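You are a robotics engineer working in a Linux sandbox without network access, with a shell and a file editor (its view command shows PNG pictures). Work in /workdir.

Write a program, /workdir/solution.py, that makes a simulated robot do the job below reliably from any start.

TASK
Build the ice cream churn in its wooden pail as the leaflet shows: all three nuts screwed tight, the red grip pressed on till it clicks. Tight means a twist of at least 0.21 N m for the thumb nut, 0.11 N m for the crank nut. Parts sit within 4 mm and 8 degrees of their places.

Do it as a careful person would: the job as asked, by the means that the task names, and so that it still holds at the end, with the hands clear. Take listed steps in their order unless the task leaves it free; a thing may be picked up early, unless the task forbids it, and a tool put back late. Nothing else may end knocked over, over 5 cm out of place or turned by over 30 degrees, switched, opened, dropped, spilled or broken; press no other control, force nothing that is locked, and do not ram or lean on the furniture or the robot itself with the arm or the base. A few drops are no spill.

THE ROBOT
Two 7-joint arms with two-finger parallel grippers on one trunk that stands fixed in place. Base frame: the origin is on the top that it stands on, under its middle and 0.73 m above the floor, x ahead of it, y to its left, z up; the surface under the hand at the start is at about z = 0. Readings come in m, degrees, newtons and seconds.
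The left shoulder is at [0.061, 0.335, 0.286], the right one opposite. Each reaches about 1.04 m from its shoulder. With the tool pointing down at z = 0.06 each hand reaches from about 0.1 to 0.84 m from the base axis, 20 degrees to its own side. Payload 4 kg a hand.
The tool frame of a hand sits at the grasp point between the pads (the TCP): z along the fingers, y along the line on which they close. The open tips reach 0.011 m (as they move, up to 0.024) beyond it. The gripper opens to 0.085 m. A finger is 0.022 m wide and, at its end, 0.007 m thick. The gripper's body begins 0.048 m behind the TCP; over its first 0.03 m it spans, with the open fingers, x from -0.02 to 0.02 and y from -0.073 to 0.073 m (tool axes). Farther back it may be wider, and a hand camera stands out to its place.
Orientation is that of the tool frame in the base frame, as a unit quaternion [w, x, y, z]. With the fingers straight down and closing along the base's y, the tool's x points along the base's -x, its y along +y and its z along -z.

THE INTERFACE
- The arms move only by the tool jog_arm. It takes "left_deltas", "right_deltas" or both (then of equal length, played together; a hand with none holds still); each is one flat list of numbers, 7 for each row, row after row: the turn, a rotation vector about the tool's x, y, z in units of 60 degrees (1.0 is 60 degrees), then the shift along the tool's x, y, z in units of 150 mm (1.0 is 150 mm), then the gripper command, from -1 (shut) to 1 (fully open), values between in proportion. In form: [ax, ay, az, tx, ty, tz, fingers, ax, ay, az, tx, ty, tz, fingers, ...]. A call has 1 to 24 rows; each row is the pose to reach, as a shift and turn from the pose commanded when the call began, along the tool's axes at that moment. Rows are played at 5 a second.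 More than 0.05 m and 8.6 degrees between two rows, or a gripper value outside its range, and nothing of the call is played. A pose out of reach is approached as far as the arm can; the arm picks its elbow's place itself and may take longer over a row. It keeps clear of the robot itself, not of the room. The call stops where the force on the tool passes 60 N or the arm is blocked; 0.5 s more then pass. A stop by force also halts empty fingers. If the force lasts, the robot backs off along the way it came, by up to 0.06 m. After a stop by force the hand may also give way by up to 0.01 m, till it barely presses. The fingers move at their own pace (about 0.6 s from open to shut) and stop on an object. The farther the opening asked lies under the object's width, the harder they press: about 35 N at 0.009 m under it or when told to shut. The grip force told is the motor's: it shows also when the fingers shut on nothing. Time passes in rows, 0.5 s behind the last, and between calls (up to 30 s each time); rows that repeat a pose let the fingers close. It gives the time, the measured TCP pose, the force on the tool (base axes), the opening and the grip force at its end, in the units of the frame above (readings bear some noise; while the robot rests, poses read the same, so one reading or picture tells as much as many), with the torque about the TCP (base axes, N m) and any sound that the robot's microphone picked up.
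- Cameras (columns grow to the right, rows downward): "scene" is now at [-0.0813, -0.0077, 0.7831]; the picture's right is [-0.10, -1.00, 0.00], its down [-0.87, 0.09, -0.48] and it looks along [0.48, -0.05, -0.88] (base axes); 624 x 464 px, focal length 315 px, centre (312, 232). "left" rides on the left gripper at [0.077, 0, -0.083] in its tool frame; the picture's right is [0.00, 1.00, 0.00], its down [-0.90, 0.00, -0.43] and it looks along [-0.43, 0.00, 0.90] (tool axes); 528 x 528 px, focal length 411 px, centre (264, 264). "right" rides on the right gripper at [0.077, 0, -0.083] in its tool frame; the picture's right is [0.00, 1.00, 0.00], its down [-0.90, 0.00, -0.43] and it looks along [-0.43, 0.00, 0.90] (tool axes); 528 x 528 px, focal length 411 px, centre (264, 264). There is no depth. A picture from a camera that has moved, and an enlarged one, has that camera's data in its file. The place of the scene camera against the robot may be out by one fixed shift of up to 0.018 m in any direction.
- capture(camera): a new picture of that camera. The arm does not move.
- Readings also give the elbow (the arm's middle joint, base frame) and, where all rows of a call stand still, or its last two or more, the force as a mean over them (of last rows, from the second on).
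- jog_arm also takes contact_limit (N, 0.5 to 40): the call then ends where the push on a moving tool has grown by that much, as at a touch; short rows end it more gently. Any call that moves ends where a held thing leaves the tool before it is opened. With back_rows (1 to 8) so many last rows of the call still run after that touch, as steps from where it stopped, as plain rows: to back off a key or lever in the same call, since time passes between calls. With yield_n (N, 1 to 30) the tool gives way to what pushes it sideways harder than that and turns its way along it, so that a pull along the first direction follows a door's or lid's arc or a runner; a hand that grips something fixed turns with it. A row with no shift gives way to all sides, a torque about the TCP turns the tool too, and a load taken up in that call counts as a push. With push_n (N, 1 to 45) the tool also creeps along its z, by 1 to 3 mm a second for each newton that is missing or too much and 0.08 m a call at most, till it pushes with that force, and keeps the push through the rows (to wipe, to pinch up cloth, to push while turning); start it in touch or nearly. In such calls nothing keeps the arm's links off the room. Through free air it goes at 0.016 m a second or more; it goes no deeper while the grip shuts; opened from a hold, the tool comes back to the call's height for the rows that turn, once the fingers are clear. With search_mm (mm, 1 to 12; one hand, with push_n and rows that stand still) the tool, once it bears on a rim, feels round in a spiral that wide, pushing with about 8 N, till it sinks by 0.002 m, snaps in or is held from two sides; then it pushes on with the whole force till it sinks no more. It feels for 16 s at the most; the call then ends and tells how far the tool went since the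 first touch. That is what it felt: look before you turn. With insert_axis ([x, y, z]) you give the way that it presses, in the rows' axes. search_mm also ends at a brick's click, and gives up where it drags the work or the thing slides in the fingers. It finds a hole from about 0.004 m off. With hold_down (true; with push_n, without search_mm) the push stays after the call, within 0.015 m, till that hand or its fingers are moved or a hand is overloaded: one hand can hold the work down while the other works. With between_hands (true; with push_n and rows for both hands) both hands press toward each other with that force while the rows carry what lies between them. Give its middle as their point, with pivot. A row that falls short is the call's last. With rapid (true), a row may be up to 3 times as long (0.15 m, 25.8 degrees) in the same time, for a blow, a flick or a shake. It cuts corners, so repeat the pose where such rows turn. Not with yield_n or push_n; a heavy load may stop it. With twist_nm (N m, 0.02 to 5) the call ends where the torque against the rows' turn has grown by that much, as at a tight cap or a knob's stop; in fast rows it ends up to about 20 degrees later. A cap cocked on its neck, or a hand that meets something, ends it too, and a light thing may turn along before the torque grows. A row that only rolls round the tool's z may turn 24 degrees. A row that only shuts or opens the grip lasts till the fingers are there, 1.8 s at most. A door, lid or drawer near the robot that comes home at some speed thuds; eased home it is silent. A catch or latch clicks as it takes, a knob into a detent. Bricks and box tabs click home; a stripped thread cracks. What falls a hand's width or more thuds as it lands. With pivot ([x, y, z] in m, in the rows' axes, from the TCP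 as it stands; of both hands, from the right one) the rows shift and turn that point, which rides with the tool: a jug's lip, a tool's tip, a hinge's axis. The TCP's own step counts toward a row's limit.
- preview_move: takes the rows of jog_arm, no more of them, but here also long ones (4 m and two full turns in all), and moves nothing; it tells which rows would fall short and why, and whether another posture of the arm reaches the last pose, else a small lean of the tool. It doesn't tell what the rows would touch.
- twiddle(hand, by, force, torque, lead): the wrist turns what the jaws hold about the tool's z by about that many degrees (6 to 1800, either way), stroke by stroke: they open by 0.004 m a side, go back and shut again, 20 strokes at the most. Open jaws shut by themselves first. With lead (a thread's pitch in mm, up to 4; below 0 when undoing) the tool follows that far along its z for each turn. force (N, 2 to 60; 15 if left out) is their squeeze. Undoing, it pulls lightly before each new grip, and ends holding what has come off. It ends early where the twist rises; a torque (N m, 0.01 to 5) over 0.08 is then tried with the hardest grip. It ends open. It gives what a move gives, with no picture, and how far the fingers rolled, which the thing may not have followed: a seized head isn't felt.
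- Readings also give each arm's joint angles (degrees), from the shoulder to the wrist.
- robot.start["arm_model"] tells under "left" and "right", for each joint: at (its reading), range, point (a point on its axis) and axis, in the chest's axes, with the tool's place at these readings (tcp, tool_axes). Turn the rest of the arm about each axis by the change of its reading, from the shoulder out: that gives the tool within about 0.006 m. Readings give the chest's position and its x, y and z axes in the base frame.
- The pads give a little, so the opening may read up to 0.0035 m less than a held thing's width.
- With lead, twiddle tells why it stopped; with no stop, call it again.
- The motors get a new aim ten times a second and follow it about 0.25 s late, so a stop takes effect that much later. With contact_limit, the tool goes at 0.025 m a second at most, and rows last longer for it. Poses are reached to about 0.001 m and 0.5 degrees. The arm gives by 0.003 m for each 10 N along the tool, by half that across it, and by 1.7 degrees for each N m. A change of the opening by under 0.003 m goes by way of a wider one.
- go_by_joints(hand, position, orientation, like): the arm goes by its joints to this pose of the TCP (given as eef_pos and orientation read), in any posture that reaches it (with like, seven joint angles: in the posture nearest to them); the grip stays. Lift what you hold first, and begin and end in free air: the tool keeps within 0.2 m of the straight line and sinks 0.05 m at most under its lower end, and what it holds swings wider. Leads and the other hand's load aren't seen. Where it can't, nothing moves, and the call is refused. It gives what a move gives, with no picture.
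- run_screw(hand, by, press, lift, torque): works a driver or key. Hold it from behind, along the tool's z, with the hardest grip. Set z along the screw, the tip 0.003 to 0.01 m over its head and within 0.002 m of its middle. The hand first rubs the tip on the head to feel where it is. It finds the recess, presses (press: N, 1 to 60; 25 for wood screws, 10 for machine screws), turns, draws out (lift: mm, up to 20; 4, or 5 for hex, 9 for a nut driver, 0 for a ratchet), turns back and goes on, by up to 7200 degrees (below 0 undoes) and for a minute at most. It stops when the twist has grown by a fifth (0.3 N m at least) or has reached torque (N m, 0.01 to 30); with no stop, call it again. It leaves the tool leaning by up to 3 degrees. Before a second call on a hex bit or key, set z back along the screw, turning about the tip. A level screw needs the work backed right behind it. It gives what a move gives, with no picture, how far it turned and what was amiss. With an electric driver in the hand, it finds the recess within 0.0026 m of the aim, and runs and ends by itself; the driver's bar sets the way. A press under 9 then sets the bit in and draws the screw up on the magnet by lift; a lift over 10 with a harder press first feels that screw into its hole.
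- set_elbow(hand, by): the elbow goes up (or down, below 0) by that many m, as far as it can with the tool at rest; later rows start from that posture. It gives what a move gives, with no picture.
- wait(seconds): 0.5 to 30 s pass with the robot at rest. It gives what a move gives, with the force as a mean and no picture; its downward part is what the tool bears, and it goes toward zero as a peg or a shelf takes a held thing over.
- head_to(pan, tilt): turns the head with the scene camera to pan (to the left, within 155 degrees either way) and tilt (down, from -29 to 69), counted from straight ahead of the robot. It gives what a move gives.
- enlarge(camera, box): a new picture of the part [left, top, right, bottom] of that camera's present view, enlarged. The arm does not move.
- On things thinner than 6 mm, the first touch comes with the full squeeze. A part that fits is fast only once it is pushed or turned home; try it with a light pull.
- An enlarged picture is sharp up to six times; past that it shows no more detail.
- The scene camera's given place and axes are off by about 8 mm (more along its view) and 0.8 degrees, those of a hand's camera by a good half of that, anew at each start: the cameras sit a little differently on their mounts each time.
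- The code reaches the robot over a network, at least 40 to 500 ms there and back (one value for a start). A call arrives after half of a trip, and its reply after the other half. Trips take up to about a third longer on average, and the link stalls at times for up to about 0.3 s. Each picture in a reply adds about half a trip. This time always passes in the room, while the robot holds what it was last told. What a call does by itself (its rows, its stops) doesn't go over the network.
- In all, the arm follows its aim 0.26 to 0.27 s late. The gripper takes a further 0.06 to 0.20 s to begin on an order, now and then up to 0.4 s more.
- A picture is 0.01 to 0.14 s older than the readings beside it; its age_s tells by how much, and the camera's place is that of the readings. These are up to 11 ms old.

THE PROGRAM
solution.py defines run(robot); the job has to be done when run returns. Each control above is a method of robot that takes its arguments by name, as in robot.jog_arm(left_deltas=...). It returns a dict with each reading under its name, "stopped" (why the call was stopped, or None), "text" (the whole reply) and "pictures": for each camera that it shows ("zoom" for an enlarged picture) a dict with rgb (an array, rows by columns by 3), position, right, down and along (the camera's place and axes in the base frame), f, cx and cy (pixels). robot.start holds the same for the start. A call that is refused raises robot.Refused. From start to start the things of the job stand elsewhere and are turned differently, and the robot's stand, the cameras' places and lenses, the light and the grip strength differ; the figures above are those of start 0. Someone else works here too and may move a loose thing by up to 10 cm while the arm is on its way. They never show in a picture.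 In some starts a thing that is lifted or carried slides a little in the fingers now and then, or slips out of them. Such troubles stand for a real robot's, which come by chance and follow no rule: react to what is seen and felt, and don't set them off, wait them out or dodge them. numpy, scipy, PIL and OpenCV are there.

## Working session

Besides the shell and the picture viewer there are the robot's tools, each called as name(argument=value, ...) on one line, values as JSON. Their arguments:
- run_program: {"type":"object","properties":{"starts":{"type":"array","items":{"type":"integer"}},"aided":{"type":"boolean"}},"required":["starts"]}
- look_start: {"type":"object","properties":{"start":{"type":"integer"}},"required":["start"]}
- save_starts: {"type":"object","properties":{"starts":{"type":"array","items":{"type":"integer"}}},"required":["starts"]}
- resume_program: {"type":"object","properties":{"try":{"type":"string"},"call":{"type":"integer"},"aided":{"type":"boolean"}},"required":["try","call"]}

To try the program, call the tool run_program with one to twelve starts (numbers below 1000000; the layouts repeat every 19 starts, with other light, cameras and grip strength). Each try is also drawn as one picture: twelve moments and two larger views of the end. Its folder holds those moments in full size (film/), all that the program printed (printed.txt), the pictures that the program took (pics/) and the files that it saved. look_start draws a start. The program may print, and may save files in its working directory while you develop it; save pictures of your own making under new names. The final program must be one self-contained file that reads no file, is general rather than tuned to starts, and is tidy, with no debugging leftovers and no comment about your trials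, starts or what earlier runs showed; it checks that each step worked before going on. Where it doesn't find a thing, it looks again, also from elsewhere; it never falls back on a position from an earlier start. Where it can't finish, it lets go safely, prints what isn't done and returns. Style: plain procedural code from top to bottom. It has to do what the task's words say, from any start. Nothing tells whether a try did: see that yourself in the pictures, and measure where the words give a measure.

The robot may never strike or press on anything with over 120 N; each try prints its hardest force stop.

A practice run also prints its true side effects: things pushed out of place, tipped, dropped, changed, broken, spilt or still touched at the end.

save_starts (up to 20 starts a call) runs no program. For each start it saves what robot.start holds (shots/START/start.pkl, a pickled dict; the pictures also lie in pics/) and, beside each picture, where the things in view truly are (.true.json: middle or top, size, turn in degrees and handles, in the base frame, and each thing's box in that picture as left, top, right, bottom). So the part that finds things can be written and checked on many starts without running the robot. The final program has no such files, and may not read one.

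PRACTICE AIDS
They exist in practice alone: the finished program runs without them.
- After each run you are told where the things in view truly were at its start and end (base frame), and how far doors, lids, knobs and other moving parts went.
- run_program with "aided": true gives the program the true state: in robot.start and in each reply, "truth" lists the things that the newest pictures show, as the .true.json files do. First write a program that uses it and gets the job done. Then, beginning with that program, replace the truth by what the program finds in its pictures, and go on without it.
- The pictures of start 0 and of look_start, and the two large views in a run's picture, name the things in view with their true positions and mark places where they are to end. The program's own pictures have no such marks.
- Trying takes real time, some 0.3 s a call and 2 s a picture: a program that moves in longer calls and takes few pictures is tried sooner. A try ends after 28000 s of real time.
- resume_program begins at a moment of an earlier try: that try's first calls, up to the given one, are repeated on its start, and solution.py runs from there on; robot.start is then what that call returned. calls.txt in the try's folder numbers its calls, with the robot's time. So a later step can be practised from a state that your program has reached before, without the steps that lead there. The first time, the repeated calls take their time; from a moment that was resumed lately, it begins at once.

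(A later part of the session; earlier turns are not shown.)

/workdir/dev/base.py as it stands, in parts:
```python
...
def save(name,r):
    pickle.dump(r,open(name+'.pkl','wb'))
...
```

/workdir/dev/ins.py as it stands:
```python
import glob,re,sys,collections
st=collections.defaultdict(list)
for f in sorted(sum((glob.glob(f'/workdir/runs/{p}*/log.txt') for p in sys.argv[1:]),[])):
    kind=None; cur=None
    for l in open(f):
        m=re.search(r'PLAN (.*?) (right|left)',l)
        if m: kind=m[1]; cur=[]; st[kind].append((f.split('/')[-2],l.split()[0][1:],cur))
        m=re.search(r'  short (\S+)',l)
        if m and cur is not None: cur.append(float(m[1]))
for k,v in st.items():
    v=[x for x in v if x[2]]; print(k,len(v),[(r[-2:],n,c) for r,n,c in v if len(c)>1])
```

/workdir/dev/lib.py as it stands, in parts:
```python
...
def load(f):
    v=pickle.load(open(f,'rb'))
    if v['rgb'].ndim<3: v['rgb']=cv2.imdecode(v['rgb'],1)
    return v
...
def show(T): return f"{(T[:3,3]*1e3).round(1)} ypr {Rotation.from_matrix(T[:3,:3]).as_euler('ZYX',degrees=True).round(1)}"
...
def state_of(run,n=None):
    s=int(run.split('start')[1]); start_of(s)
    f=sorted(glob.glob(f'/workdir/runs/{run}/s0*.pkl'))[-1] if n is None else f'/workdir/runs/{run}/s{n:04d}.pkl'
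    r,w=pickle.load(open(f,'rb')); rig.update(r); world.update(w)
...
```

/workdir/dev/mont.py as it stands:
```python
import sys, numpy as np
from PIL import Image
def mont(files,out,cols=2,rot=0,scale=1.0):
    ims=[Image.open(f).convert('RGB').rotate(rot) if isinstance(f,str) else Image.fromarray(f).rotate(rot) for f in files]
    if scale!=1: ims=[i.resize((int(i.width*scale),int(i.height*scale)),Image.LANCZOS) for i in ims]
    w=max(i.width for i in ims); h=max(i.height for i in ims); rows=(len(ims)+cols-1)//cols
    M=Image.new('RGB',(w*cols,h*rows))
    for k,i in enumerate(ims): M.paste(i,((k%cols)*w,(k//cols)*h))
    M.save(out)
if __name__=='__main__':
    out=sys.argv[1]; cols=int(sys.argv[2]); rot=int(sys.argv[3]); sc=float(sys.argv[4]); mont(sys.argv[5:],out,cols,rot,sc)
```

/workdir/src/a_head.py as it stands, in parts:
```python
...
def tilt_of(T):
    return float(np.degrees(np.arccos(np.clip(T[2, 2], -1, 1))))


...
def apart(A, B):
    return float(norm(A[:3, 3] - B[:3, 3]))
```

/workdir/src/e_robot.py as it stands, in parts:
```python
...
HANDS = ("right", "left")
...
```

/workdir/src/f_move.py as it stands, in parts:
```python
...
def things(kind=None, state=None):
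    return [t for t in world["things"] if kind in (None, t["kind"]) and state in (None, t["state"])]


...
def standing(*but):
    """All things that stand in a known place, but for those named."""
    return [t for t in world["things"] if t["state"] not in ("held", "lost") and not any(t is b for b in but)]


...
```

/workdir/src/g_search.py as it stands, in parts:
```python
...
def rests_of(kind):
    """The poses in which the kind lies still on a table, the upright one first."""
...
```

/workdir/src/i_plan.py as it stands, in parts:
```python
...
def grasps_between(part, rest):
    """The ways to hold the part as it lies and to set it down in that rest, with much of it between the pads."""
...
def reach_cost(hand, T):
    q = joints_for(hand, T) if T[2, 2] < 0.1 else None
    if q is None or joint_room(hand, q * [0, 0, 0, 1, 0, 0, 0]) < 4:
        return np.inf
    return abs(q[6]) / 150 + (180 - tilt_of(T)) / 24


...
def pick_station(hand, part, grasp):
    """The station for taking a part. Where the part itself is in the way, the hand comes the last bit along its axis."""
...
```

```bash
cd /workdir; for s in 83 85; do echo == $s; dev/tl 039_start$s 170; done
```

```text
== 83
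[18 56s] turn pail v 14 0
[46 140s] SLID
   after [32 87s] PLAN pack right 7.6
[50 150s] TROUBLE the pack is not where it was
[58 165s] hint pack 0.86 [ 165.7 -399.8 12. ] [-91.7 0. 0. ]
[64 193s] close pack v 60 0.95 [ 165.8 -400. 12. ] [-88.9 0. 0. ]
[64 193s] FOUND pack placed [ 165.8 -400. 12. ] [-88.9 0. 0. ]
[64 193s] PLAN pack right 13.7
   after [79 229s] PLAN pack right 19.1
[95 290s] TROUBLE the pack is not where it was
[103 302s] hint pack 0.86 [ 199.3 -456.8 12. ] [-28.7 0. 0. ]
[109 330s] close pack v 105 0.97 [ 199.7 -456.3 12. ] [-26.7 0. 0. ]
[109 330s] FOUND pack placed [ 199.7 -456.3 12. ] [-26.7 0. 0. ]
[109 330s] PLAN pack right 4.2
   after [156 433s] PLAN can right 4.8
[167 459s] TROUBLE : stopped: the held thing left the tool; the commanded pose is now the measured one
[175 468s] hint can 0.83 [ 201.8 -197.4 48.3] [83.8 53.1 88.4]
[181 496s] close can v 177 0.83 [ 309.2 -206.3 49.2] [ 85. 69.9 -90.3]
[181 496s] FOUND can loose [ 309.2 -206.3 49.2] [175.3 -89.9 180. ]
[181 496s] PLAN can right 10.8
   after [181 496s] PLAN can right 10.8
[191 539s] TROUBLE the can is not where it was
[199 552s] hint can 0.8 [ 218.2 -197.6 47.5] [68.5 85.2 81.9]
[205 576s] close can v 201 0.77 [ 323.9 -223. 48.7] [ 89.3 78.9 -76.3]
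[205 576s] FOUND can loose [ 323.9 -223. 48.7] [-14.2 -87.4 0. ]
[205 576s] PLAN can left 14.9
   after [205 576s] PLAN can left 14.9
[222 659s] TROUBLE the can is not where it was
[231 676s] hint can 0.8 [ 219.3 -204.5 47.1] [72.7 77.5 87.5]
[237 702s] close can v 233 0.87 [ 219.5 -203.8 48.4] [74.4 85. 89.2]
[237 702s] FOUND can loose [ 219.5 -203.8 48.4] [165.2 -89.9 -0. ]
[237 702s] hint dasher 0.9 [ 375.2 -213.8 0. ] [89.5 0. 0. ]
[243 728s] close dasher v 239 0.97 [ 375. -213.8 0. ] [89.6 0. 0. ]
[243 728s] FOUND dasher loose [ 375. -213.8 0. ] [89.6 0. 0. ]
   after [205 576s] PLAN can left 14.9
[249 762s] TROUBLE the can had to be dragged
[257 772s] hint can 0.88 [ 332. -234.6 47.7] [164.1 90. 0. ]
[263 797s] close can v 259 0.89 [ 227.6 -205.5 48.1] [-105.5 67.3 -90.1]
[263 797s] FOUND can loose [ 227.6 -205.5 48.1] [ -15.4 -90. -180. ]
[263 797s] hint dasher 0.89 [ 383.8 -215.4 0. ] [90.5 0. 0. ]
[269 823s] close dasher v 265 0.96 [ 383.7 -215.5 0. ] [90.5 0. 0. ]
[269 823s] FOUND dasher loose [ 383.7 -215.5 0. ] [90.5 0. 0. ]
   after [205 576s] PLAN can left 14.9
[275 851s] TROUBLE the can had to be dragged
[283 860s] hint can 0.83 [ 236. -205.3 46.5] [74.3 43.3 89. ]
[289 886s] close can v 285 0.87 [ 236.2 -205.5 48.9] [74.7 60.7 88.9]
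[289 886s] FOUND can loose [ 236.2 -205.5 48.9] [165.6 -89.5 -0. ]
[289 886s] hint dasher 0.87 [ 393. -217. 0.] [91.5 0. 0. ]
[295 915s] close dasher v 291 0.98 [ 393. -216.9 0. ] [91.4 0. 0. ]
[295 915s] FOUND dasher loose [ 393. -216.9 0. ] [91.4 0. 0. ]
   after [205 576s] PLAN can left 14.9
[301 943s] TROUBLE the can had to be dragged
== 85
[18 50s] turn pail v 14 0
[72 185s] SLID
[117 280s] SLID
   after [123 291s] PLAN can right 1.1
[132 316s] TROUBLE : stopped: the held thing left the tool; the commanded pose is now the measured one
[139 326s] hint can 0.46 [483. -46.2 47.7] [-133.6 90. 0. ]
[145 349s] close can v 141 0.44 [436.6 -99.3 61.7] [-57.4 78.7 75. ]
[145 349s] hint dasher 0.83 [490.5 -43.1 0. ] [136.8 0. 0. ]
[152 377s] close dasher v 148 0.93 [490.2 -42.9 0. ] [136.8 0. 0. ]
[152 377s] FOUND dasher loose [490.2 -42.9 0. ] [136.8 0. 0. ]
[161 393s] hint can 0.81 [401.4 -79.1 49.8] [50.1 78. 93.5]
[167 419s] close can v 163 0.8 [400.1 -78.7 50.9] [49.7 68. 93.6]
[167 419s] FOUND can loose [400.1 -78.7 50.9] [ -43.6 -88.6 -180. ]
   after [123 291s] PLAN can right 1.1
[173 447s] TROUBLE the can had to be dragged
[181 457s] hint can 0.44 [ 414.9 -130.8 47.7] [46.8 90. 0. ]
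[187 480s] close can v 183 0.57 [ 447.8 -110.1 80.9] [134.5 81.2 -90.6]
[196 499s] hint can 0.81 [405.3 -80.9 50.6] [48.8 82.3 93. ]
[202 527s] close can v 198 0.83 [404.9 -81.4 49.2] [-133.6 41.7 -89.8]
[202 527s] FOUND can loose [404.9 -81.4 49.2] [136.3 -89.8 0. ]
   after [123 291s] PLAN can right 1.1
[208 559s] TROUBLE the can had to be dragged
[216 567s] hint can 0.75 [413.8 -92. 45.9] [-128.4 78.1 -84. ]
[222 592s] close can v 218 0.85 [414.2 -91.2 48.4] [45. 48.4 90. ]
[222 592s] FOUND can loose [414.2 -91.2 48.4] [135.1 -90. 0. ]
   after [123 291s] PLAN can right 1.1
[228 623s] TROUBLE the can had to be dragged
[236 633s] hint can 0.76 [422.5 -98.6 49.8] [-132.1 79.6 -86.1]
[242 658s] close can v 238 0.81 [423. -98.9 47.9] [-133.6 74.9 -87.5]
[242 658s] FOUND can loose [423. -98.9 47.9] [133.9 -89.3 0. ]
   after [123 291s] PLAN can right 1.1
[248 690s] TROUBLE the can had to be dragged
[256 700s] hint can 0.48 [590.9 5.7 16.2] [ 4. 3.9 -10.3]
[262 725s] close can v 258 0.45 [589.3 33.1 47.7] [179.5 90. 0. ]
[271 744s] hint can 0.44 [692.3 49.6 47.7] [-169.8 90. 0. ]
[277 771s] close can v 273 0.43 [611.9 27.5 116.4] [-91.6 -9.8 169.7]
[293 805s] hint can 0.33 [628.2 380. 47.7] [126.3 90. 0. ]
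[308 843s] hint can 0.8 [ 433.4 -105.8 51.9] [-141.4 85. -90.3]
[314 872s] close can v 310 0.89 [ 434.4 -106.6 46.8] [-136.7 69.3 -86.4]
[314 872s] FOUND can loose [ 434.4 -106.6 46.8] [130. -88.7 -0. ]
[314 872s] PLAN can right 11.3
[327 930s] FOUND can loose [ 485.2 -404.4 0. ] [-150. 0. 0.]
   after [314 872s] PLAN can right 11.3
[328 930s] TROUBLE the can is not where it was
```

```bash
cd /workdir; for s in 77 80 82 84 99; do echo == $s; dev/tl 039_start$s 150; done
```

```text
== 77
[18 56s] turn pail v 14 0
[30 86s] hint crank nut 0.74 [ 407.4 -448.9 26.8] [-151.6 -6.3 -171. ]
[36 135s] close crank nut v 32 0.91 [ 406.8 -452.2 24. ] [-130. 0. -180.]
[36 135s] FOUND crank nut loose [ 406.8 -452.2 24. ] [ 50. 0. 180.]
   after [52 178s] PLAN pack right 2.2
[55 188s] TROUBLE the pack is not where it was
[63 202s] hint pack 0.93 [ 489. -226.1 0. ] [112.9 0. 0. ]
[69 223s] close pack v 65 0.86 [ 490.1 -227.6 0. ] [111.9 0. 0. ]
[69 223s] FOUND pack loose [ 490.1 -227.6 0. ] [111.9 0. 0. ]
[69 223s] PLAN pack right 2.2
   after [69 223s] PLAN pack right 2.2
[72 240s] TROUBLE the pack is not where it was
[80 256s] hint pack 0.76 [ 489.4 -226.6 0. ] [111.7 0. 0. ]
[86 284s] close pack v 82 0.94 [ 490.1 -227. 0. ] [112.6 0. 0. ]
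[86 284s] FOUND pack loose [ 490.1 -227. 0. ] [112.6 0. 0. ]
[86 284s] PLAN pack right 2.2
[110 343s] SLID
[126 384s] SLID
[143 422s] SLID
[156 458s] SLID
[174 501s] SLID
   after [258 708s] PLAN bridge right 3.5
[264 727s] TROUBLE the bridge is not where it was
[272 738s] hint bridge 0.99 [ 253.1 -268.1 15. ] [-177.4 0. -180. ]
[278 759s] close bridge v 274 1.0 [ 253.6 -267.8 0. ] [2.6 0. 0. ]
[278 759s] FOUND bridge loose [ 253.6 -267.8 0. ] [2.6 0. 0. ]
[278 759s] PLAN bridge right 4.6
[287 788s] SLID
[469 1338s] turn dasher v 465 0
[501 1433s] FOUND crank nut loose [ 331.4 -381.8 13.5] [-90. -90. 90.]
   after [487 1380s] PLAN crank nut right
[502 1433s] TROUBLE the crank nut is not where it was
[510 1445s] hint crank nut 0.85 [ 323.3 -387.5 22.3] [-125.3 2.6 148. ]
[516 1472s] close crank nut v 512 0.79 [ 307.4 -384.6 14.4] [-95.7 -83.1 -83.9]
[516 1472s] FOUND crank nut loose [ 307.4 -384.6 14.4] [-179.7 -89.3 0. ]
[516 1472s] PLAN crank nut right
[531 1523s] FOUND crank nut loose [419.4 118.2 0. ] [150. 0. 0.]
[630 1792s] turn crank v 630 -3
[642 1821s] turn crank v 642 9
[654 1842s] turn crank v 654 0
[672 1877s] SLID
[676 1887s] SLID
   after [654 1842s] PLAN grip right 0.0
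[679 1903s] TROUBLE the grip does not go in
[686 1919s] FOUND grip loose [ 471.1 -341.2 0. ] [0. 0. 0.]
[695 1934s] PLAN grip right 0.0
== 80
[19 56s] turn pail v 15 0
[214 524s] SLID
[439 1145s] turn dasher v 435 0
[559 1436s] turn crank v 559 -6
[571 1456s] turn crank v 571 6
[583 1474s] turn crank v 583 0
[601 1506s] SLID
== 82
[18 56s] turn pail v 14 0
[56 173s] SLID
   after [62 186s] PLAN pack right 3.8
[65 199s] TROUBLE the pack is not where it was
[73 210s] hint pack 0.93 [ 449. -182.2 0. ] [100.6 0. 0. ]
[79 229s] close pack v 75 0.91 [ 449.4 -181.7 0. ] [97.5 0. 0. ]
[79 229s] FOUND pack loose [ 449.4 -181.7 0. ] [97.5 0. 0. ]
[79 229s] PLAN pack right 3.8
[88 262s] SLID
   after [79 229s] PLAN pack right 3.8
[91 270s] TROUBLE the pack is not properly between the fingers
[99 282s] hint pack 0.88 [ 299.2 -242.7 12. ] [-149.6 0. 0. ]
[105 311s] close pack v 101 0.93 [ 299.6 -243.3 12. ] [-148.9 0. 0. ]
[105 311s] FOUND pack placed [ 299.6 -243.3 12. ] [-148.9 0. 0. ]
[105 311s] PLAN pack right 2.7
[114 345s] SLID
[255 802s] SLID
[436 1393s] turn dasher v 432 0
   after [436 1393s] PLAN crank left 11.1
[455 1476s] TROUBLE the crank is not properly between the fingers
[466 1497s] hint crank 0.94 [ 189.8 -305.3 0. ] [-141. 0. 0.]
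[472 1517s] close crank v 468 0.97 [ 189.8 -305.4 0. ] [-140.9 0. 0. ]
[472 1517s] FOUND crank loose [ 189.8 -305.4 0. ] [-140.9 0. 0. ]
[478 1535s] turn dasher v 474 0
[478 1535s] PLAN crank left 6.5
   after [478 1535s] PLAN crank left 6.5
[492 1602s] TROUBLE the crank has slipped out
[501 1619s] hint crank 0.9 [266.2 -35.7 0. ] [109.7 0. 0. ]
[507 1638s] close crank v 503 1.0 [266.2 -35.2 0. ] [109.8 0. 0. ]
[507 1638s] FOUND crank loose [266.2 -35.2 0. ] [109.8 0. 0. ]
[513 1655s] turn dasher v 509 0
[513 1655s] PLAN crank right 1.2
[629 1948s] turn crank v 629 -3
[641 1974s] turn crank v 641 3
== 84
[18 51s] turn pail v 14 0
[56 152s] SLID
[71 189s] SLID
[120 292s] SLID
   after [108 269s] PLAN pack right 6.6
[124 302s] TROUBLE the pack is not where it was
[131 315s] hint pack 0.88 [ 409.1 -410.1 11. ] [89.7 -0.4 -0.5]
[137 340s] close pack v 133 0.94 [ 408.8 -411.1 12. ] [88.5 0. 0. ]
[137 340s] FOUND pack placed [ 408.8 -411.1 12. ] [88.5 0. 0. ]
[137 340s] PLAN can right 1.5
   after [246 576s] PLAN thumb nut right
[257 603s] TROUBLE : stopped: the held thing left the tool; the commanded pose is now the measured one
[265 616s] hint thumb nut 0.95 [ 555.3 -149.9 18.2] [120. 0. 180.]
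[271 634s] close thumb nut v 267 0.88 [ 555.4 -149.9 18.2] [-90. 0. 180.]
[271 634s] FOUND thumb nut loose [ 555.4 -149.9 18.2] [ 90. 0. 180.]
[271 634s] PLAN thumb nut right
[284 678s] FOUND thumb nut loose [ 270. -169. 14.3] [ 60. -90. 0.]
   after [271 634s] PLAN thumb nut right
[285 678s] TROUBLE the thumb nut is not where it was
[293 688s] hint thumb nut 0.83 [ 271.2 -168.3 14.6] [144.4 79.2 -95.2]
[299 715s] close thumb nut v 295 0.86 [ 271.3 -168.4 14.9] [-29.4 7.9 88.7]
[299 715s] FOUND thumb nut loose [ 271.3 -168.4 14.9] [ 60.7 -88.8 -0. ]
[299 715s] PLAN thumb nut left
   after [299 715s] PLAN thumb nut left
[317 779s] TROUBLE the thumb nut is not properly between the fingers
[328 796s] hint thumb nut 0.99 [ 268.3 -162.8 0. ] [0. 0. 0.]
[334 816s] close thumb nut v 330 0.96 [ 267.9 -162.8 0. ] [0. 0. 0.]
[334 816s] FOUND thumb nut loose [ 267.9 -162.8 0. ] [0. 0. 0.]
[334 816s] PLAN thumb nut right
[505 1315s] turn dasher v 501 0
   after [505 1315s] PLAN crank right 1.0
[512 1332s] TROUBLE the crank is not where it was
[520 1343s] hint crank 0.99 [ 192.7 -617.7 0. ] [-102.1 0. 0. ]
[526 1364s] close crank v 522 0.99 [ 192.4 -617.9 0. ] [-102.1 0. 0. ]
[526 1364s] FOUND crank loose [ 192.4 -617.9 0. ] [-102.1 0. 0. ]
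[532 1382s] turn dasher v 528 0
[532 1382s] PLAN crank right 1.7
[648 1664s] turn crank v 648 0
[660 1687s] turn crank v 660 6
[672 1705s] turn crank v 672 0
== 99
[19 53s] turn pail v 15 0
[78 207s] SLID
[114 276s] SLID
[152 359s] SLID
   after [277 617s] PLAN thumb nut right
[284 632s] TROUBLE the thumb nut is not properly between the fingers
[295 651s] hint thumb nut 0.95 [-44.7 117.6 18.2] [-30. 0. 180.]
[302 669s] close thumb nut v 298 0.84 [-44.2 117.2 20.1] [ 58.4 -3.1 179.5]
[302 669s] FOUND thumb nut loose [-44.2 117.2 20.1] [ 49.1 -3.2 -180. ]
[302 669s] PLAN thumb nut right
[317 745s] FOUND thumb nut loose [ 355. -212.1 14.3] [ 30. -90. 0.]
[336 792s] FOUND thumb nut loose [119.8 157. 0. ] [0. 0. 0.]
[500 1284s] turn dasher v 496 0
[619 1561s] turn crank v 619 0
[631 1581s] turn crank v 631 9
[643 1598s] turn crank v 643 0
[658 1623s] SLID
```

```bash
cd /workdir; cat dev/ov.py; python3 - <<'EOF'
exec(open('/workdir/dev/lib.py').read())
for n in (32,34,36):
    v=load(f'runs/039_start77/v{n:04d}.pkl'); print([t for t in v['truth'] if 'crank nut' in t['name']])
fs=sorted(glob.glob('runs/039_start77/v*.pkl'))
for f in fs[-6:]:
    v=load(f); print(f,[{k:t[k] for k in t if k not in ('box','name')} for t in v['truth'] if 'crank nut' in t['name']])
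ims=[load(f'runs/039_start77/v{n:04d}.pkl')['rgb'] for n in (32,34,36,512,514,516)]
from PIL import Image
Image.fromarray(np.vstack([np.hstack([cv2.resize(i,(400,400)) for i in ims[:3]]),np.hstack([cv2.resize(i,(400,400)) for i in ims[3:]])])).save('view/a.png')
EOF
```

```text
"ov.py run cols scale n[:kind,kind] ... -> view/a.png with the believed things overlaid"
exec(open('/workdir/dev/lib.py').read())
run=sys.argv[1]; ims=[]
for a in sys.argv[4:]:
    n,_,kinds=a.partition(':'); r=run
    if '/' in n: r,n=n.split('/')
    v=load(f'/workdir/runs/{r}/v{int(n):04d}.pkl'); th=[(k,s,T,so or SHAPES[k]) for k,s,T,so in v['things']]
    im=v['rgb'].copy()
    for k,s,T,so in th:
        if k in kinds.replace('_',' ').split(','):
            P,_=visible_edges(v,so,T,[(o,U) for _,_,U,o in th if U is not T],0.002)
            for u in project(v,apply(T,P))[0]: cv2.circle(im,tuple(int(round(x)) for x in u),1,(255,0,255),-1)
    if v['camera']!='scene': im=im[::-1,::-1].copy()
    cv2.putText(im,n,(4,24),0,0.8,(255,255,0),2); ims.append(im)
mont(ims,'/workdir/view/a.png',int(sys.argv[2]),0,float(sys.argv[3]))
[]
[]
[]
runs/039_start77/v0700.pkl []
runs/039_start77/v0705.pkl []
runs/039_start77/v0707.pkl []
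runs/039_start77/v0710.pkl []
runs/039_start77/v0713.pkl []
runs/039_start77/v0718.pkl []
```

View /workdir/view/a.png

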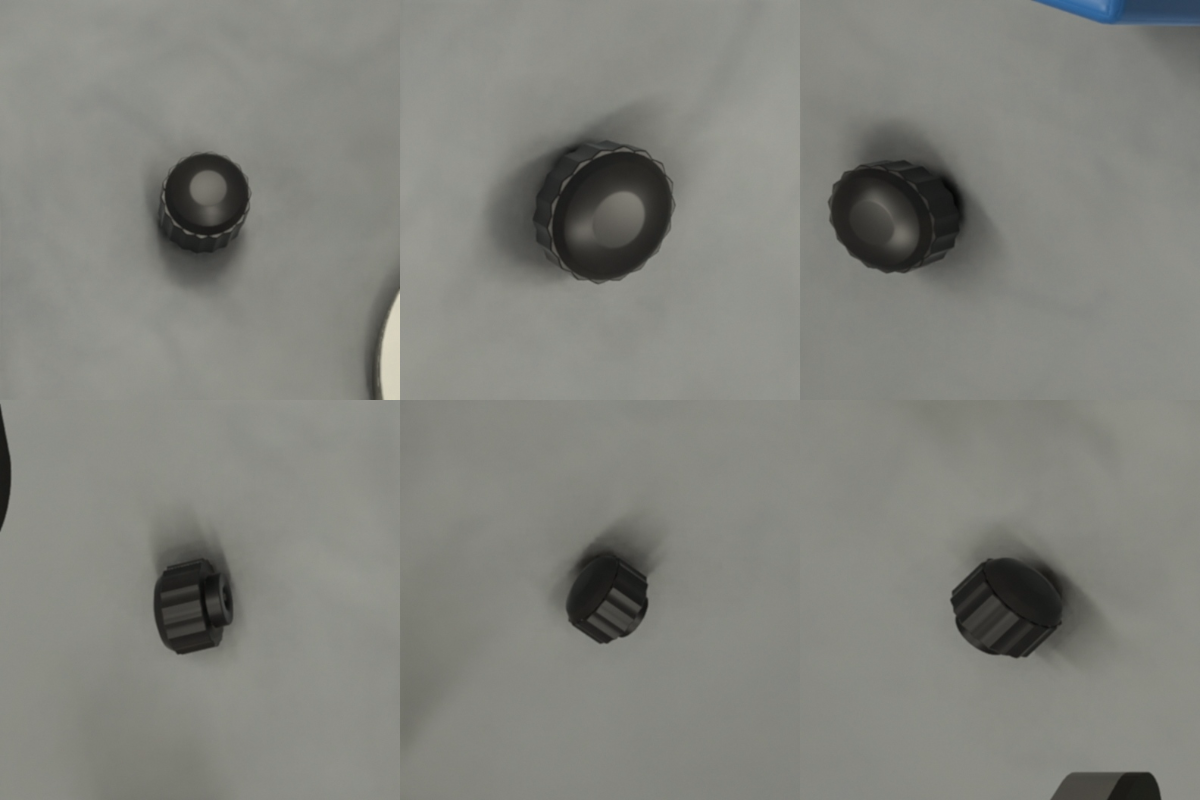

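```bash
cd /workdir; rm -f view/a.png; dev/lg 039_start85 '^.314 ' 220 | head -30; python3 dev/ov.py 039_start85 4 0.6 163 165 167 310:can 312 318:can 320:can 324:can 328:can 2>&1 | tail -3; ls runs/039_start85/v03*
```

```text
[314 872s] close can v 310 0.89 [ 434.4 -106.6 46.8] [-136.7 69.3 -86.4]
[314 872s] FOUND can loose [ 434.4 -106.6 46.8] [130. -88.7 -0. ]
[314 872s] STATE seat
[314 872s] PLAN can right 11.3 at [ 434.4 -106.6 46.8] [130. -88.7 -0. ] grasp [ 9.3 47.4 119.6] ypr [180. -45. 0.] to [ 485.2 -404.4 0. ] ypr [-150. 0. 0.] (28, 207, 0, 0, 4.0) (9, 198, 0, 0, 0.0)
[317 890s] refit can v 317 [-0.81 0.45] 0.4 sup 0.74 seen 0.7
[317 890s] refit dasher v 317 [-0.32 -0.41] -0.1 sup 0.87 seen 0.93
[318 902s] lower 257 ends [-1.1 0.4 -0.2] F [-0.8 -0.5 0.4] False
[319 902s] refit can v 319 [-1.71 -0.59] 0.2 sup 0.89 seen 0.48
[320 903s] closed gap 3.7 force 25.1 [ 0. -0.3 -0.5] [-0.2 -0.3 -0.2]
[323 919s] in hand v 323 [ 0. -0. -5.9] [-0. 0. 0.] 0.25
[325 926s] < jog_arm {'contact_limit': 4} stopped in row 21: TOUCH
[325 926s] lower 39 ends [0.3 0.6 5.8] F [ 0.5 -0.1 -1.8] True
[327 930s] FOUND can loose [ 485.2 -404.4 0. ] [-150. 0. 0.]
[328 930s] refit can v 328 [-0.71 -0.2 ] 0.0 sup 0.44 seen 0.11
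[328 930s] TROUBLE the can is not where it was
[328 930s] STATE trouble
[329 932s] END
    v=load(f'/workdir/runs/{r}/v{int(n):04d}.pkl'); th=[(k,s,T,so or SHAPES[k]) for k,s,T,so in v['things']]
  File "<string>", line 8, in load
FileNotFoundError: [Errno 2] No such file or directory: '/workdir/runs/039_start85/v0318.pkl'
runs/039_start85/v0300.pkl
runs/039_start85/v0302.pkl
runs/039_start85/v0304.pkl
runs/039_start85/v0306.pkl
runs/039_start85/v0308.pkl
runs/039_start85/v0310.pkl
runs/039_start85/v0312.pkl
runs/039_start85/v0314.pkl
runs/039_start85/v0317.pkl
runs/039_start85/v0319.pkl
runs/039_start85/v0323.pkl
runs/039_start85/v0328.pkl
```

```bash
cd /workdir; rm -f view/a.png; python3 dev/ov.py 039_start85 4 0.65 141 163 165 312 317:can 319:can 323:can 328:can 2>&1 | tail -3
```

```text
(no output)
```

View /workdir/view/a.png

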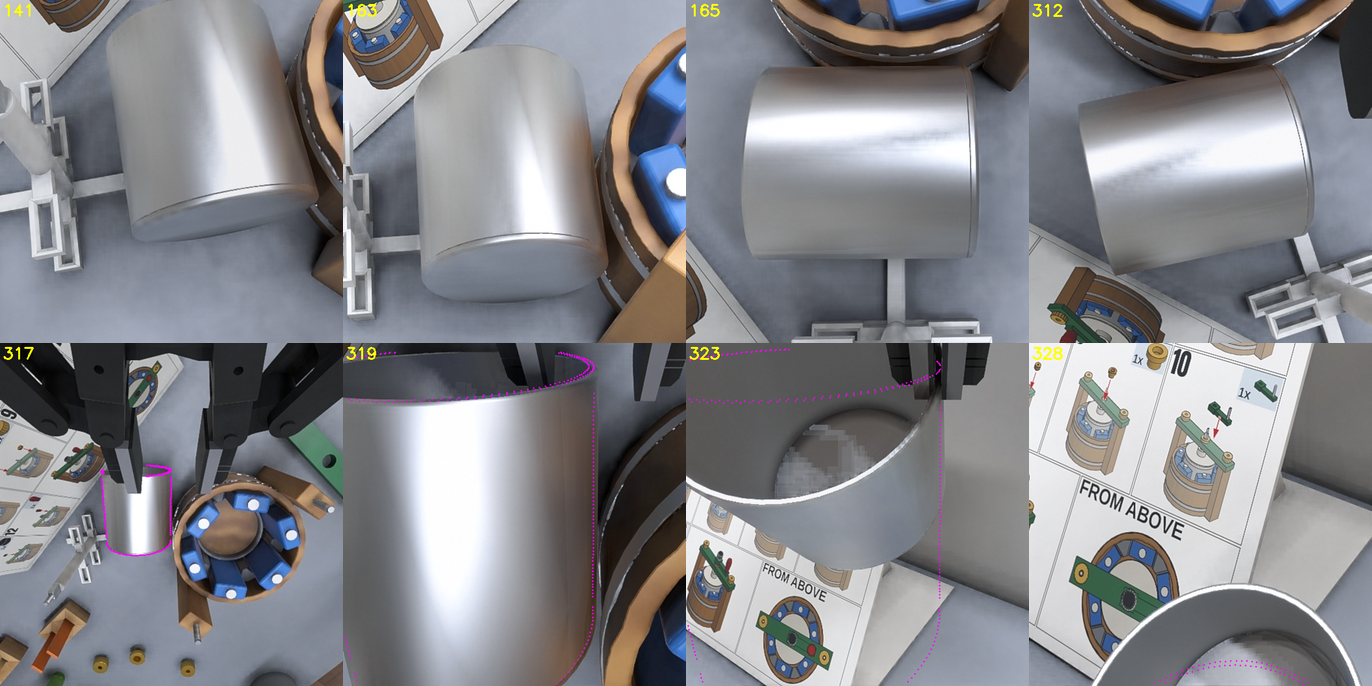

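```bash
cd /workdir; cat dev/slips.py; for r in 031 032 033 034 035 036 039; do python3 dev/slips.py $r 2>/dev/null | cut -c1-170; done; cat dev/t29.py
```

```text
import glob,re,sys
for f in sorted(sum((glob.glob(f'/workdir/runs/{p}*/log.txt') for p in sys.argv[1:]),[])):
    kind=None; t0=None; pend=None
    for l in open(f):
        m=re.match(r'\[(\d+) (\d+)s\]',l)
        if not m: continue
        n,t=int(m[1]),int(m[2])
        m=re.search(r'PLAN (.*?) (right|left) \S+ at \[(.*?)\]',l)
        if m: kind=m[1]; at=m[3]; t0=None
        if 'closed gap' in l: t0=(n,t)
        if 'TROUBLE' in l and t0 and re.search('properly|left the tool|slipped',l) and n>t0[0]:
            pend=f"{f.split('/')[-2][-2:]} {kind} +{n-t0[0]} calls +{t-t0[1]}s from {' '.join(str(round(float(x))) for x in at.split())}"; t0=None
        m=re.search(r'FOUND .*? (loose|placed) (.*)',l)
        if m and pend: print(pend,'->',m[1],re.sub(r'\s+',' ',m[2])); pend=None
    if pend: print(pend,'-> ?')
42 pack +3 calls +8s from 425 -140 0 -> ?
52 slat +2 calls +5s from 455 320 8 -> ?
20 can +1 calls +2s from 280 133 0 -> loose [253.1 145.9 0. ] ypr [0. 0. 0.]
42 pack +1 calls +2s from 361 -129 0 -> loose [ 361.9 -127.4 0. ] ypr [4.2 0. 0. ]
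52 pack +1 calls +3s from 346 154 0 -> loose [345.8 154.4 0. ] ypr [82.3 0. 0. ]
52 bush +2 calls +5s from 336 384 0 -> loose [408.7 287.6 20.3] ypr [ 20. 2.2 -179.3]
56 slat +2 calls +4s from 544 -195 8 -> loose [ 493. -439.6 2.1] ypr [152. 0. 90.]
57 lid +5 calls +13s from 422 -709 0 -> loose [ 564.3 -493.5 0. ] ypr [0. 0. 0.]
61 pack +1 calls +2s from 424 -141 0 -> loose [ 422.6 -145.1 -0. ] ypr [126.1 0. 0. ]
61 pack +2 calls +3s from 423 -145 0 -> loose [ 422.3 -145.7 0. ] ypr [120. 0. 0.]
61 thumb nut +1 calls +3s from 312 145 0 -> loose [283.3 164.5 14.6] ypr [146.2 -87.8 0. ]
61 thumb nut +1 calls +2s from 283 164 15 -> loose [264.3 175.1 18.2] ypr [-170. -0. -180.]
61 thumb nut +1 calls +2s from 264 175 18 -> ?
79 pack +1 calls +2s from 152 -23 0 -> loose [129.8 5.9 10.3] ypr [167.8 0. 90. ]
84 bush +1 calls +2s from 145 -50 0 -> loose [148.6 -58.8 8.1] ypr [103. -65.2 -0. ]
86 pack +2 calls +5s from 461 -236 0 -> loose [217.1 -58.2 23.5] ypr [-83.1 -1.1 8.4]
86 slat +1 calls +2s from 370 289 8 -> loose [369.7 289.8 8. ] ypr [21.6 0. 0. ]
91 pack +1 calls +3s from 403 -244 0 -> loose [ 401.6 -243.1 0. ] ypr [115.1 0. 0. ]
91 slat +1 calls +2s from 259 69 8 -> loose [258.8 68.1 8. ] ypr [15.3 0. 0. ]
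91 slat +1 calls +2s from 259 68 8 -> loose [259.3 68.1 8. ] ypr [14. 0. 0.]
91 thumb nut +1 calls +3s from 462 112 0 -> loose [459.1 111.7 0. ] ypr [0. 0. 0.]
91 thumb nut +1 calls +3s from 459 112 0 -> loose [462.5 109.5 0. ] ypr [0. 0. 0.]
91 thumb nut +1 calls +2s from 114 100 0 -> loose [118.8 95.8 0. ] ypr [0. 0. 0.]
92 thumb nut +3 calls +7s from 174 220 0 -> loose [315.6 67.7 0. ] ypr [0. 0. 0.]
82 pack +6 calls +14s from 516 -129 0 -> placed [ 299.6 -243.3 12. ] ypr [-148.9 0. 0. ]
82 crank +1 calls +3s from 187 -305 0 -> loose [ 189.8 -305.4 0. ] ypr [-140.9 0. 0. ]
82 crank +5 calls +13s from 190 -305 0 -> loose [266.2 -35.2 0. ] ypr [109.8 0. 0. ]
83 can +3 calls +5s from 86 -194 0 -> loose [ 309.2 -206.3 49.2] ypr [175.3 -89.9 180. ]
84 thumb nut +3 calls +4s from 620 -114 0 -> loose [ 555.4 -149.9 18.2] ypr [ 90. 0. 180.]
84 thumb nut +1 calls +2s from 271 -168 15 -> loose [ 267.9 -162.8 0. ] ypr [0. 0. 0.]
85 can +2 calls +5s from 343 -5 0 -> loose [490.2 -42.9 0. ] ypr [136.8 0. 0. ]
99 thumb nut +1 calls +1s from 4 108 0 -> loose [-44.2 117.2 20.1] ypr [ 49.1 -3.2 -180. ]
exec(open('/workdir/dev/lib.py').read())
state_of('035_start71',272); 
part=new_thing('slat',pose((0.4597,0.3232,0.0474),-173,64.9,-180)); world['things'].append(part)
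print([(t['kind'],t['T'][:2,3].round(3)) for t in standing() if apart(t['T'],part['T'])<0.2])
side = next(rest for rest in rests_of('slat') if 50 < tilt_of(rest) < 130); print(show(side))
for rest in (np.eye(4),side):
    G=grasps_between(part,rest); print(len(G),[sum(reach_cost(h,part['T']@g.hold)<99 for g in G) for h in HANDS],[sum(bool(pick_station(h,part,g)) for g in G if reach_cost(h,part['T']@g.hold)<99) for h in HANDS])
    print(sorted({(round(g.width*1e3),round(180-tilt_of(part['T']@g.hold))) for g in G}))
```

```bash
cd /workdir; ls runs/039_start83/s0* runs/039_start85/s0* | tr '\n' ' '; cat > dev/t40.py <<'EOF'
exec(open('/workdir/dev/lib.py').read())
for run,n in (('039_start83',243),('039_start85',167)):
    state_of(run,n); part=things('can')[0]
    print(show(part['T']),[(t['kind'],t['T'][:2,3].round(3)) for t in standing() if apart(t['T'],part['T'])<0.2 and t['state']!='placed'])
    side = next(rest for rest in rests_of('can') if 50 < tilt_of(rest) < 130); print(show(side))
    for rest in (np.eye(4),side):
        G=grasps_between(part,rest); print(len(G),[sum(reach_cost(h,part['T']@g.hold)<99 for g in G) for h in HANDS],[sum(bool(pick_station(h,part,g)) for g in G if reach_cost(h,part['T']@g.hold)<99) for h in HANDS])
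        print(sorted({(round(g.width*1e3),round(180-tilt_of(part['T']@g.hold)),round(180-tilt_of(rest@g.hold)),round(g.cost,1)) for g in G}))
EOF
python3 dev/t40.py
```

```text
runs/039_start83/s0032.pkl runs/039_start83/s0050.pkl runs/039_start83/s0064.pkl runs/039_start83/s0079.pkl runs/039_start83/s0095.pkl runs/039_start83/s0109.pkl runs/039_start83/s0126.pkl runs/039_start83/s0141.pkl runs/039_start83/s0156.pkl runs/039_start83/s0167.pkl runs/039_start83/s0181.pkl runs/039_start83/s0191.pkl runs/039_start83/s0205.pkl runs/039_start83/s0222.pkl runs/039_start83/s0243.pkl runs/039_start83/s0249.pkl runs/039_start83/s0269.pkl runs/039_start83/s0275.pkl runs/039_start83/s0295.pkl runs/039_start83/s0301.pkl runs/039_start85/s0031.pkl runs/039_start85/s0046.pkl runs/039_start85/s0061.pkl runs/039_start85/s0076.pkl runs/039_start85/s0091.pkl runs/039_start85/s0106.pkl runs/039_start85/s0123.pkl runs/039_start85/s0132.pkl runs/039_start85/s0167.pkl runs/039_start85/s0173.pkl runs/039_start85/s0202.pkl runs/039_start85/s0208.pkl runs/039_start85/s0222.pkl runs/039_start85/s0228.pkl runs/039_start85/s0242.pkl runs/039_start85/s0248.pkl runs/039_start85/s0314.pkl runs/039_start85/s0328.pkl [ 219.5 -203.8   48.4] ypr [165.2 -89.9  -0. ] [('holder', array([ 0.267, -0.071])), ('slat', array([ 0.269, -0.091])), ('slat', array([ 0.264, -0.051])), ('can', array([ 0.22 , -0.204])), ('dasher', array([ 0.375, -0.214]))]
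[-2.   0.  47.7] ypr [-0. 90.  0.]
44 [np.int64(44), 0] [0, 0]
[(4, 45, 45, np.float64(2.3)), (4, 45, 45, np.float64(2.4)), (4, 45, 45, np.float64(4.1)), (4, 60, 30, np.float64(2.2)), (4, 60, 30, np.float64(3.7)), (4, 75, 15, np.float64(1.6)), (4, 75, 15, np.float64(2.2)), (4, 75, 15, np.float64(3.5)), (4, 90, 0, np.float64(1.7)), (4, 90, 0, np.float64(2.2)), (4, 90, 0, np.float64(3.4))]
28 [np.int64(28), 0] [0, 0]
[(4, 45, 135, np.float64(2.3)), (4, 45, 135, np.float64(2.4)), (4, 45, 135, np.float64(4.1)), (4, 60, 120, np.float64(2.2)), (4, 60, 120, np.float64(3.7)), (4, 75, 105, np.float64(1.6)), (4, 75, 105, np.float64(2.2)), (4, 75, 105, np.float64(3.5)), (4, 90, 90, np.float64(1.7)), (4, 90, 90, np.float64(2.2)), (4, 90, 90, np.float64(3.4))]
[400.1 -78.7  50.9] ypr [ -43.6  -88.6 -180. ] [('slat', array([0.43 , 0.108])), ('leaflet', array([ 0.538, -0.173])), ('wall', array([ 0.538, -0.173])), ('dasher', array([ 0.49 , -0.043])), ('can', array([ 0.4  , -0.079]))]
[-2.   0.  47.7] ypr [-0. 90.  0.]
44 [np.int64(42), 0] [0, 0]
[(4, 46, 45, np.float64(2.3)), (4, 46, 45, np.float64(2.4)), (4, 46, 45, np.float64(4.1)), (4, 61, 30, np.float64(2.2)), (4, 61, 30, np.float64(3.7)), (4, 76, 15, np.float64(1.6)), (4, 76, 15, np.float64(2.2)), (4, 76, 15, np.float64(3.5)), (4, 91, 0, np.float64(1.7)), (4, 91, 0, np.float64(2.2)), (4, 91, 0, np.float64(3.4))]
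28 [np.int64(26), 0] [0, 0]
[(4, 46, 135, np.float64(2.3)), (4, 46, 135, np.float64(2.4)), (4, 46, 135, np.float64(4.1)), (4, 61, 120, np.float64(2.2)), (4, 61, 120, np.float64(3.7)), (4, 76, 105, np.float64(1.6)), (4, 76, 105, np.float64(2.2)), (4, 76, 105, np.float64(3.5)), (4, 91, 90, np.float64(1.7)), (4, 91, 90, np.float64(2.2)), (4, 91, 90, np.float64(3.4))]
```

```bash
cd /workdir; dev/lg 039_start77 '^.52 ' 150 | head -44 | grep -v STATE; dev/lg 039_start77 '^.654 ' 170 | head -42 | grep -v STATE
```

```text
[52 178s] seated v 52 [0.1 0. 0.7] [-0.7 -0.2 -0.1] 0.92
[52 178s] refit pack v 52 [-0.19 0.34] -1.2 sup 0.97 seen 0.95
[52 178s] PLAN pack right 2.2 at [ 493.7 -154.5 0. ] [39.1 0. 0. ] grasp [ 0. -0. 97.1] ypr [180. -0. 0.] to [270.7 -99.3 12. ] ypr [89.6 0. 0. ] (46,
[55 188s] refit pack v 55 [ 0.09 -0.63] -0.3 sup 0.95 seen 1.0
[55 188s] refit pack v 55 [-0.01 -0.61] -0.5 sup 0.91 seen 1.0
[55 188s] refit pack v 55 [-2.06 -1.82] 1.2 sup 0.6 seen 0.87
[55 188s] TROUBLE the pack is not where it was
[63 202s] refit pail v 59 [-0.15 0.19] -0.1 sup 0.94 seen 0.38
[63 202s] refit bridge v 59 [-0.08 0.23] -0.1 sup 0.91 seen 1.0
[63 202s] refit lid v 59 [-0.37 0.12] 0.0 sup 0.91 seen 1.0
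[63 202s] refit pack v 59 [-0.82 0.56] 1.5 sup 0.8 seen 1.0
[63 202s] refit pack v 59 [ 0.28 -0.1 ] 1.7 sup 0.85 seen 1.0
[63 202s] refit pack v 59 [-0.74 1.09] -1.2 sup 0.82 seen 1.0
[63 202s] refit pack v 61 [-0.12 -0.11] 2.0 sup 0.85 seen 0.84
[63 202s] refit grip v 59 [-0.85 0.94] 0.0 sup 0.79 seen 1.0
[63 202s] refit crank nut v 59 [0.73 0.3 ] 0.0 sup 0.75 seen 1.0
[63 202s] hint pack 0.93 [ 489. -226.1 0. ] [112.9 0. 0. ]
[69 223s] close pack v 65 0.86 [ 490.1 -227.6 0. ] [111.9 0. 0. ]
[69 223s] FOUND pack loose [ 490.1 -227.6 0. ] [111.9 0. 0. ]
[69 223s] PLAN pack right 2.2 at [ 493.1 -154.1 0. ] [37.6 0. 0. ] grasp [ 0. -0. 97.1] ypr [180. -0. 0.] to [270.5 -99. 12. ] ypr [89.5 0. 0. ] (46, 
[72 240s] refit pack v 72 [ 0.47 -0.85] 0.8 sup 0.94 seen 1.0
[72 240s] refit pack v 72 [-0.52 -0.27] -2.0 sup 0.89 seen 1.0
[72 240s] refit pack v 72 [0.08 0.31] 2.2 sup 0.85 seen 0.95
[72 240s] refit pack v 72 [-2.36 -0.9 ] 1.5 sup 0.6 seen 0.88
[72 240s] TROUBLE the pack is not where it was
[80 256s] refit pail v 76 [ 0.02 -0.34] 0.2 sup 0.93 seen 0.53
[80 256s] refit bridge v 76 [ 0.35 -0.08] -0.0 sup 0.94 seen 1.0
[80 256s] refit lid v 76 [-0.02 -0.04] 0.0 sup 0.91 seen 0.97
[80 256s] refit pack v 76 [-0.11 -0.09] -0.1 sup 0.83 seen 1.0
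[80 256s] refit pack v 76 [0.01 0.32] -3.3 sup 0.83 seen 0.97
[80 256s] refit pack v 76 [-0.95 0.29] 3.3 sup 0.62 seen 1.0
[80 256s] refit pack v 78 [0.26 0.36] -0.3 sup 0.85 seen 0.54
[80 256s] refit grip v 76 [ 0.49 -0.62] 0.0 sup 0.8 seen 1.0
[80 256s] refit crank nut v 76 [-0.78 0.59] 0.0 sup 0.71 seen 1.0
[80 256s] hint pack 0.76 [ 489.4 -226.6 0. ] [111.7 0. 0. ]
[86 284s] close pack v 82 0.94 [ 490.1 -227. 0. ] [112.6 0. 0. ]
[86 284s] FOUND pack loose [ 490.1 -227. 0. ] [112.6 0. 0. ]
[86 284s] PLAN pack right 2.2 at [ 492.6 -154.6 0. ] [41.7 0. 0. ] grasp [ 0. -0. 97.1] ypr [180. -0. 0.] to [270.6 -99.5 12. ] ypr [89.6 0. 0. ] (46,
[89 294s] refit pack v 89 [ 1.14 -0.39] -2.2 sup 0.95 seen 1.0
[654 1842s] turn crank v 654 0
[654 1842s] refit crank v 654 [-0.3 -0.11] -0.6 sup 0.93 seen 0.56
[654 1842s] PLAN grip right 0.0 at [ 470.5 -340.7 0. ] [0. 0. 0.] grasp [ 0. -0. 45.] ypr [180. -0. 0.] to [ 334.3 -161.3 180.5] ypr [29.2 0. 0. ] (48, 80, 0, 0, 0.0) (32
[657 1849s] refit grip v 657 [ 0.26 -0.61] 0.0 sup 0.95 seen 1.0
[658 1855s] lower 80 ends [-0.1 1. 1. ] F [ 0.5 1.1 -0.4] False
[659 1855s] refit grip v 659 [0.35 0.1 ] 0.0 sup 0.95 seen 1.0
[660 1858s] closed gap 24.9 force 42.4 [0.5 0.5 1.1] [ 0.1 0.1 -0.1]
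[664 1865s] in hand v 664 [ 0.1 -0. -0.5] [0. 0. 0.] 0.9
[664 1865s] refit pail v 664 [-0.26 -0.22] -0.2 sup 0.89 seen 0.42
[666 1866s] in hand v 666 [ 0.1 -0. -0.2] [ 0. 0. -0.] 0.88
[667 1870s] < jog_arm {'contact_limit': 6} stopped in row 11: TOUCH
[667 1870s] lower 50 ends [ 0.2 -0.7 32.4] F [-0.1 -0.2 0.9] True
[667 1870s] short 30.4
[669 1872s] in hand v 669 [ 0.1 -0. -0.3] [ 0. 0. -0.] 0.88
[670 1876s] < jog_arm {'contact_limit': 6} stopped in row 12: TOUCH
[670 1876s] lower 50 ends [-0.5 0.4 31. ] F [0.4 0.1 0. ] True
[670 1876s] short 29.0
[672 1877s] in hand v 672 [ 0. -0.1 -0.4] [ 0. -5.3 0. ] 0.77
[672 1877s] SLID
[673 1881s] < jog_arm {'contact_limit': 6} stopped in row 12: TOUCH
[673 1881s] lower 50 ends [ 0.9 -0.3 31.4] F [-0.2 0.5 -0.1] True
[674 1886s] < jog_arm {'push_n': 6, 'search_mm': 3, 'insert_axis': [-0.09402740002761198, 0.0024650096691760455, 0.9955665581825146]} the right tool went since the first 
[674 1886s] short 21.0
[676 1887s] in hand v 676 [-0.1 -0. 0. ] [ 0. -10.2 0. ] 0.83
[676 1887s] SLID
[676 1887s] refit crank v 676 [-2.84 -0.54] 1.9 sup 0.56 seen 0.38
[677 1892s] < jog_arm {'contact_limit': 6} stopped in row 12: TOUCH
[677 1892s] lower 50 ends [ 0.8 0.5 32.4] F [ 0.1 -0.8 1.6] True
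[678 1902s] < jog_arm {'push_n': 6, 'search_mm': 3, 'insert_axis': [-0.2705248834611072, 0.0036239058703318324, 0.9627061621983095]} the right tool went since the first t
[678 1902s] short 19.5
[679 1903s] TROUBLE the grip does not go in
[682 1908s] in hand v 682 [-0.1 -0. -1.2] [-0. 0. -0.] 0.45
[684 1916s] < jog_arm {'contact_limit': 4} stopped in row 21: TOUCH
[684 1916s] lower 39 ends [-0.2 0.5 3.1] F [-0.6 -1. -0.1] True
[686 1919s] FOUND grip loose [ 471.1 -341.2 0. ] [0. 0. 0.]
[687 1919s] refit grip v 687 [-3.75 0.11] 0.0 sup 0.98 seen 1.0
[695 1934s] refit pail v 691 [0.29 0.24] 0.6 sup 0.94 seen 0.34
[695 1934s] refit grip v 691 [-0.23 -0.54] 0.0 sup 0.81 seen 1.0
[695 1934s] PLAN grip right 0.0 at [ 467.2 -341.7 0. ] [0. 0. 0.] grasp [ 0. -0. 45.] ypr [180. -0. 0.] to [ 334.7 -161.3 180.5] ypr [29.6 0. 0. ] (48, 80, 0, 0, 0.0) (32
```

```bash
cd /workdir; rm -f view/a.png; python3 dev/ov.py 039_start83 4 0.65 177 179 181 201 203 205 233 235
```

```text
(no output)
```

View /workdir/view/a.png

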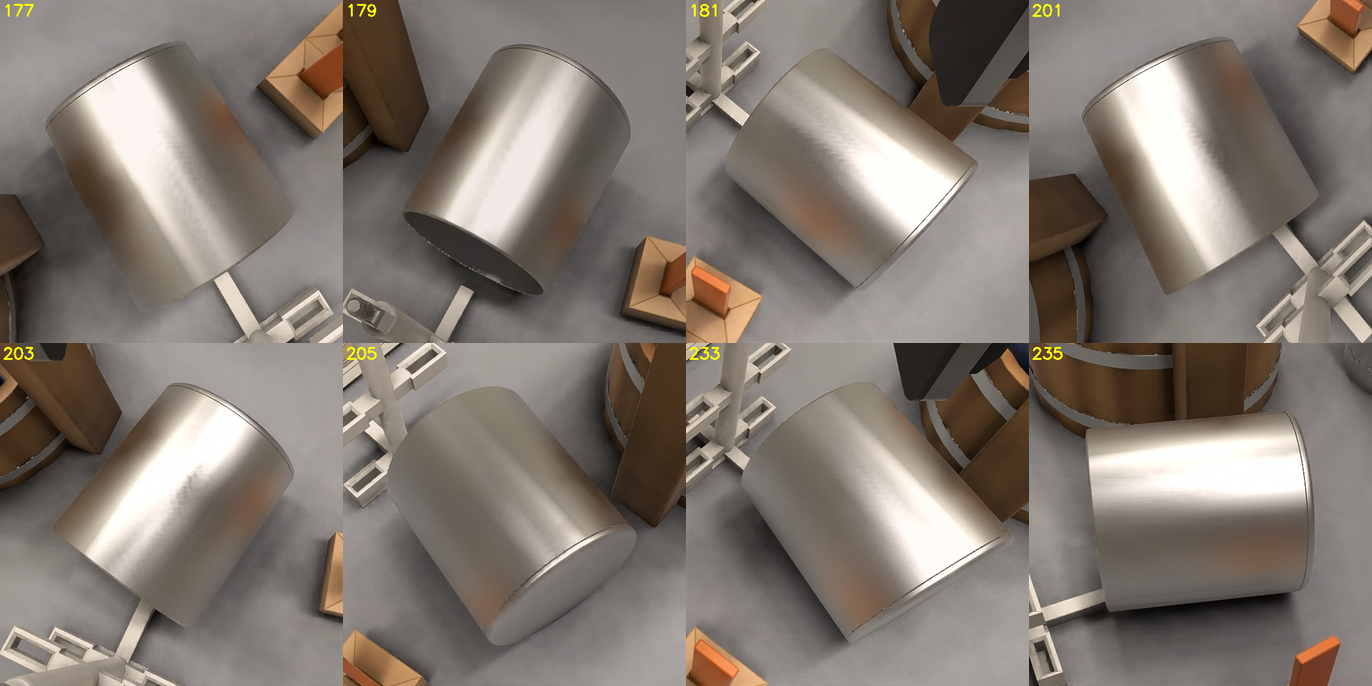

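```bash
cd /workdir; rm -f view/a.png; python3 dev/ins.py 036 039 | grep -i grip | cut -c1-200; python3 dev/ov.py 039_start77 4 0.65 654:crank 666:crank,grip 669:crank,grip 672:crank,grip 676:crank,grip 705:crank,grip 707:crank,grip 710:crank,grip
```

```text
grip 13 [('88', '570', [30.1, 29.1, -3.1]), ('91', '688', [32.3, 31.0, -2.9]), ('92', '568', [10.1, 31.5, -3.0]), ('77', '654', [30.4, 29.0, 21.0, 19.5]), ('77', '695', [31.5, 30.8, -0.2]), ('80', '58
```

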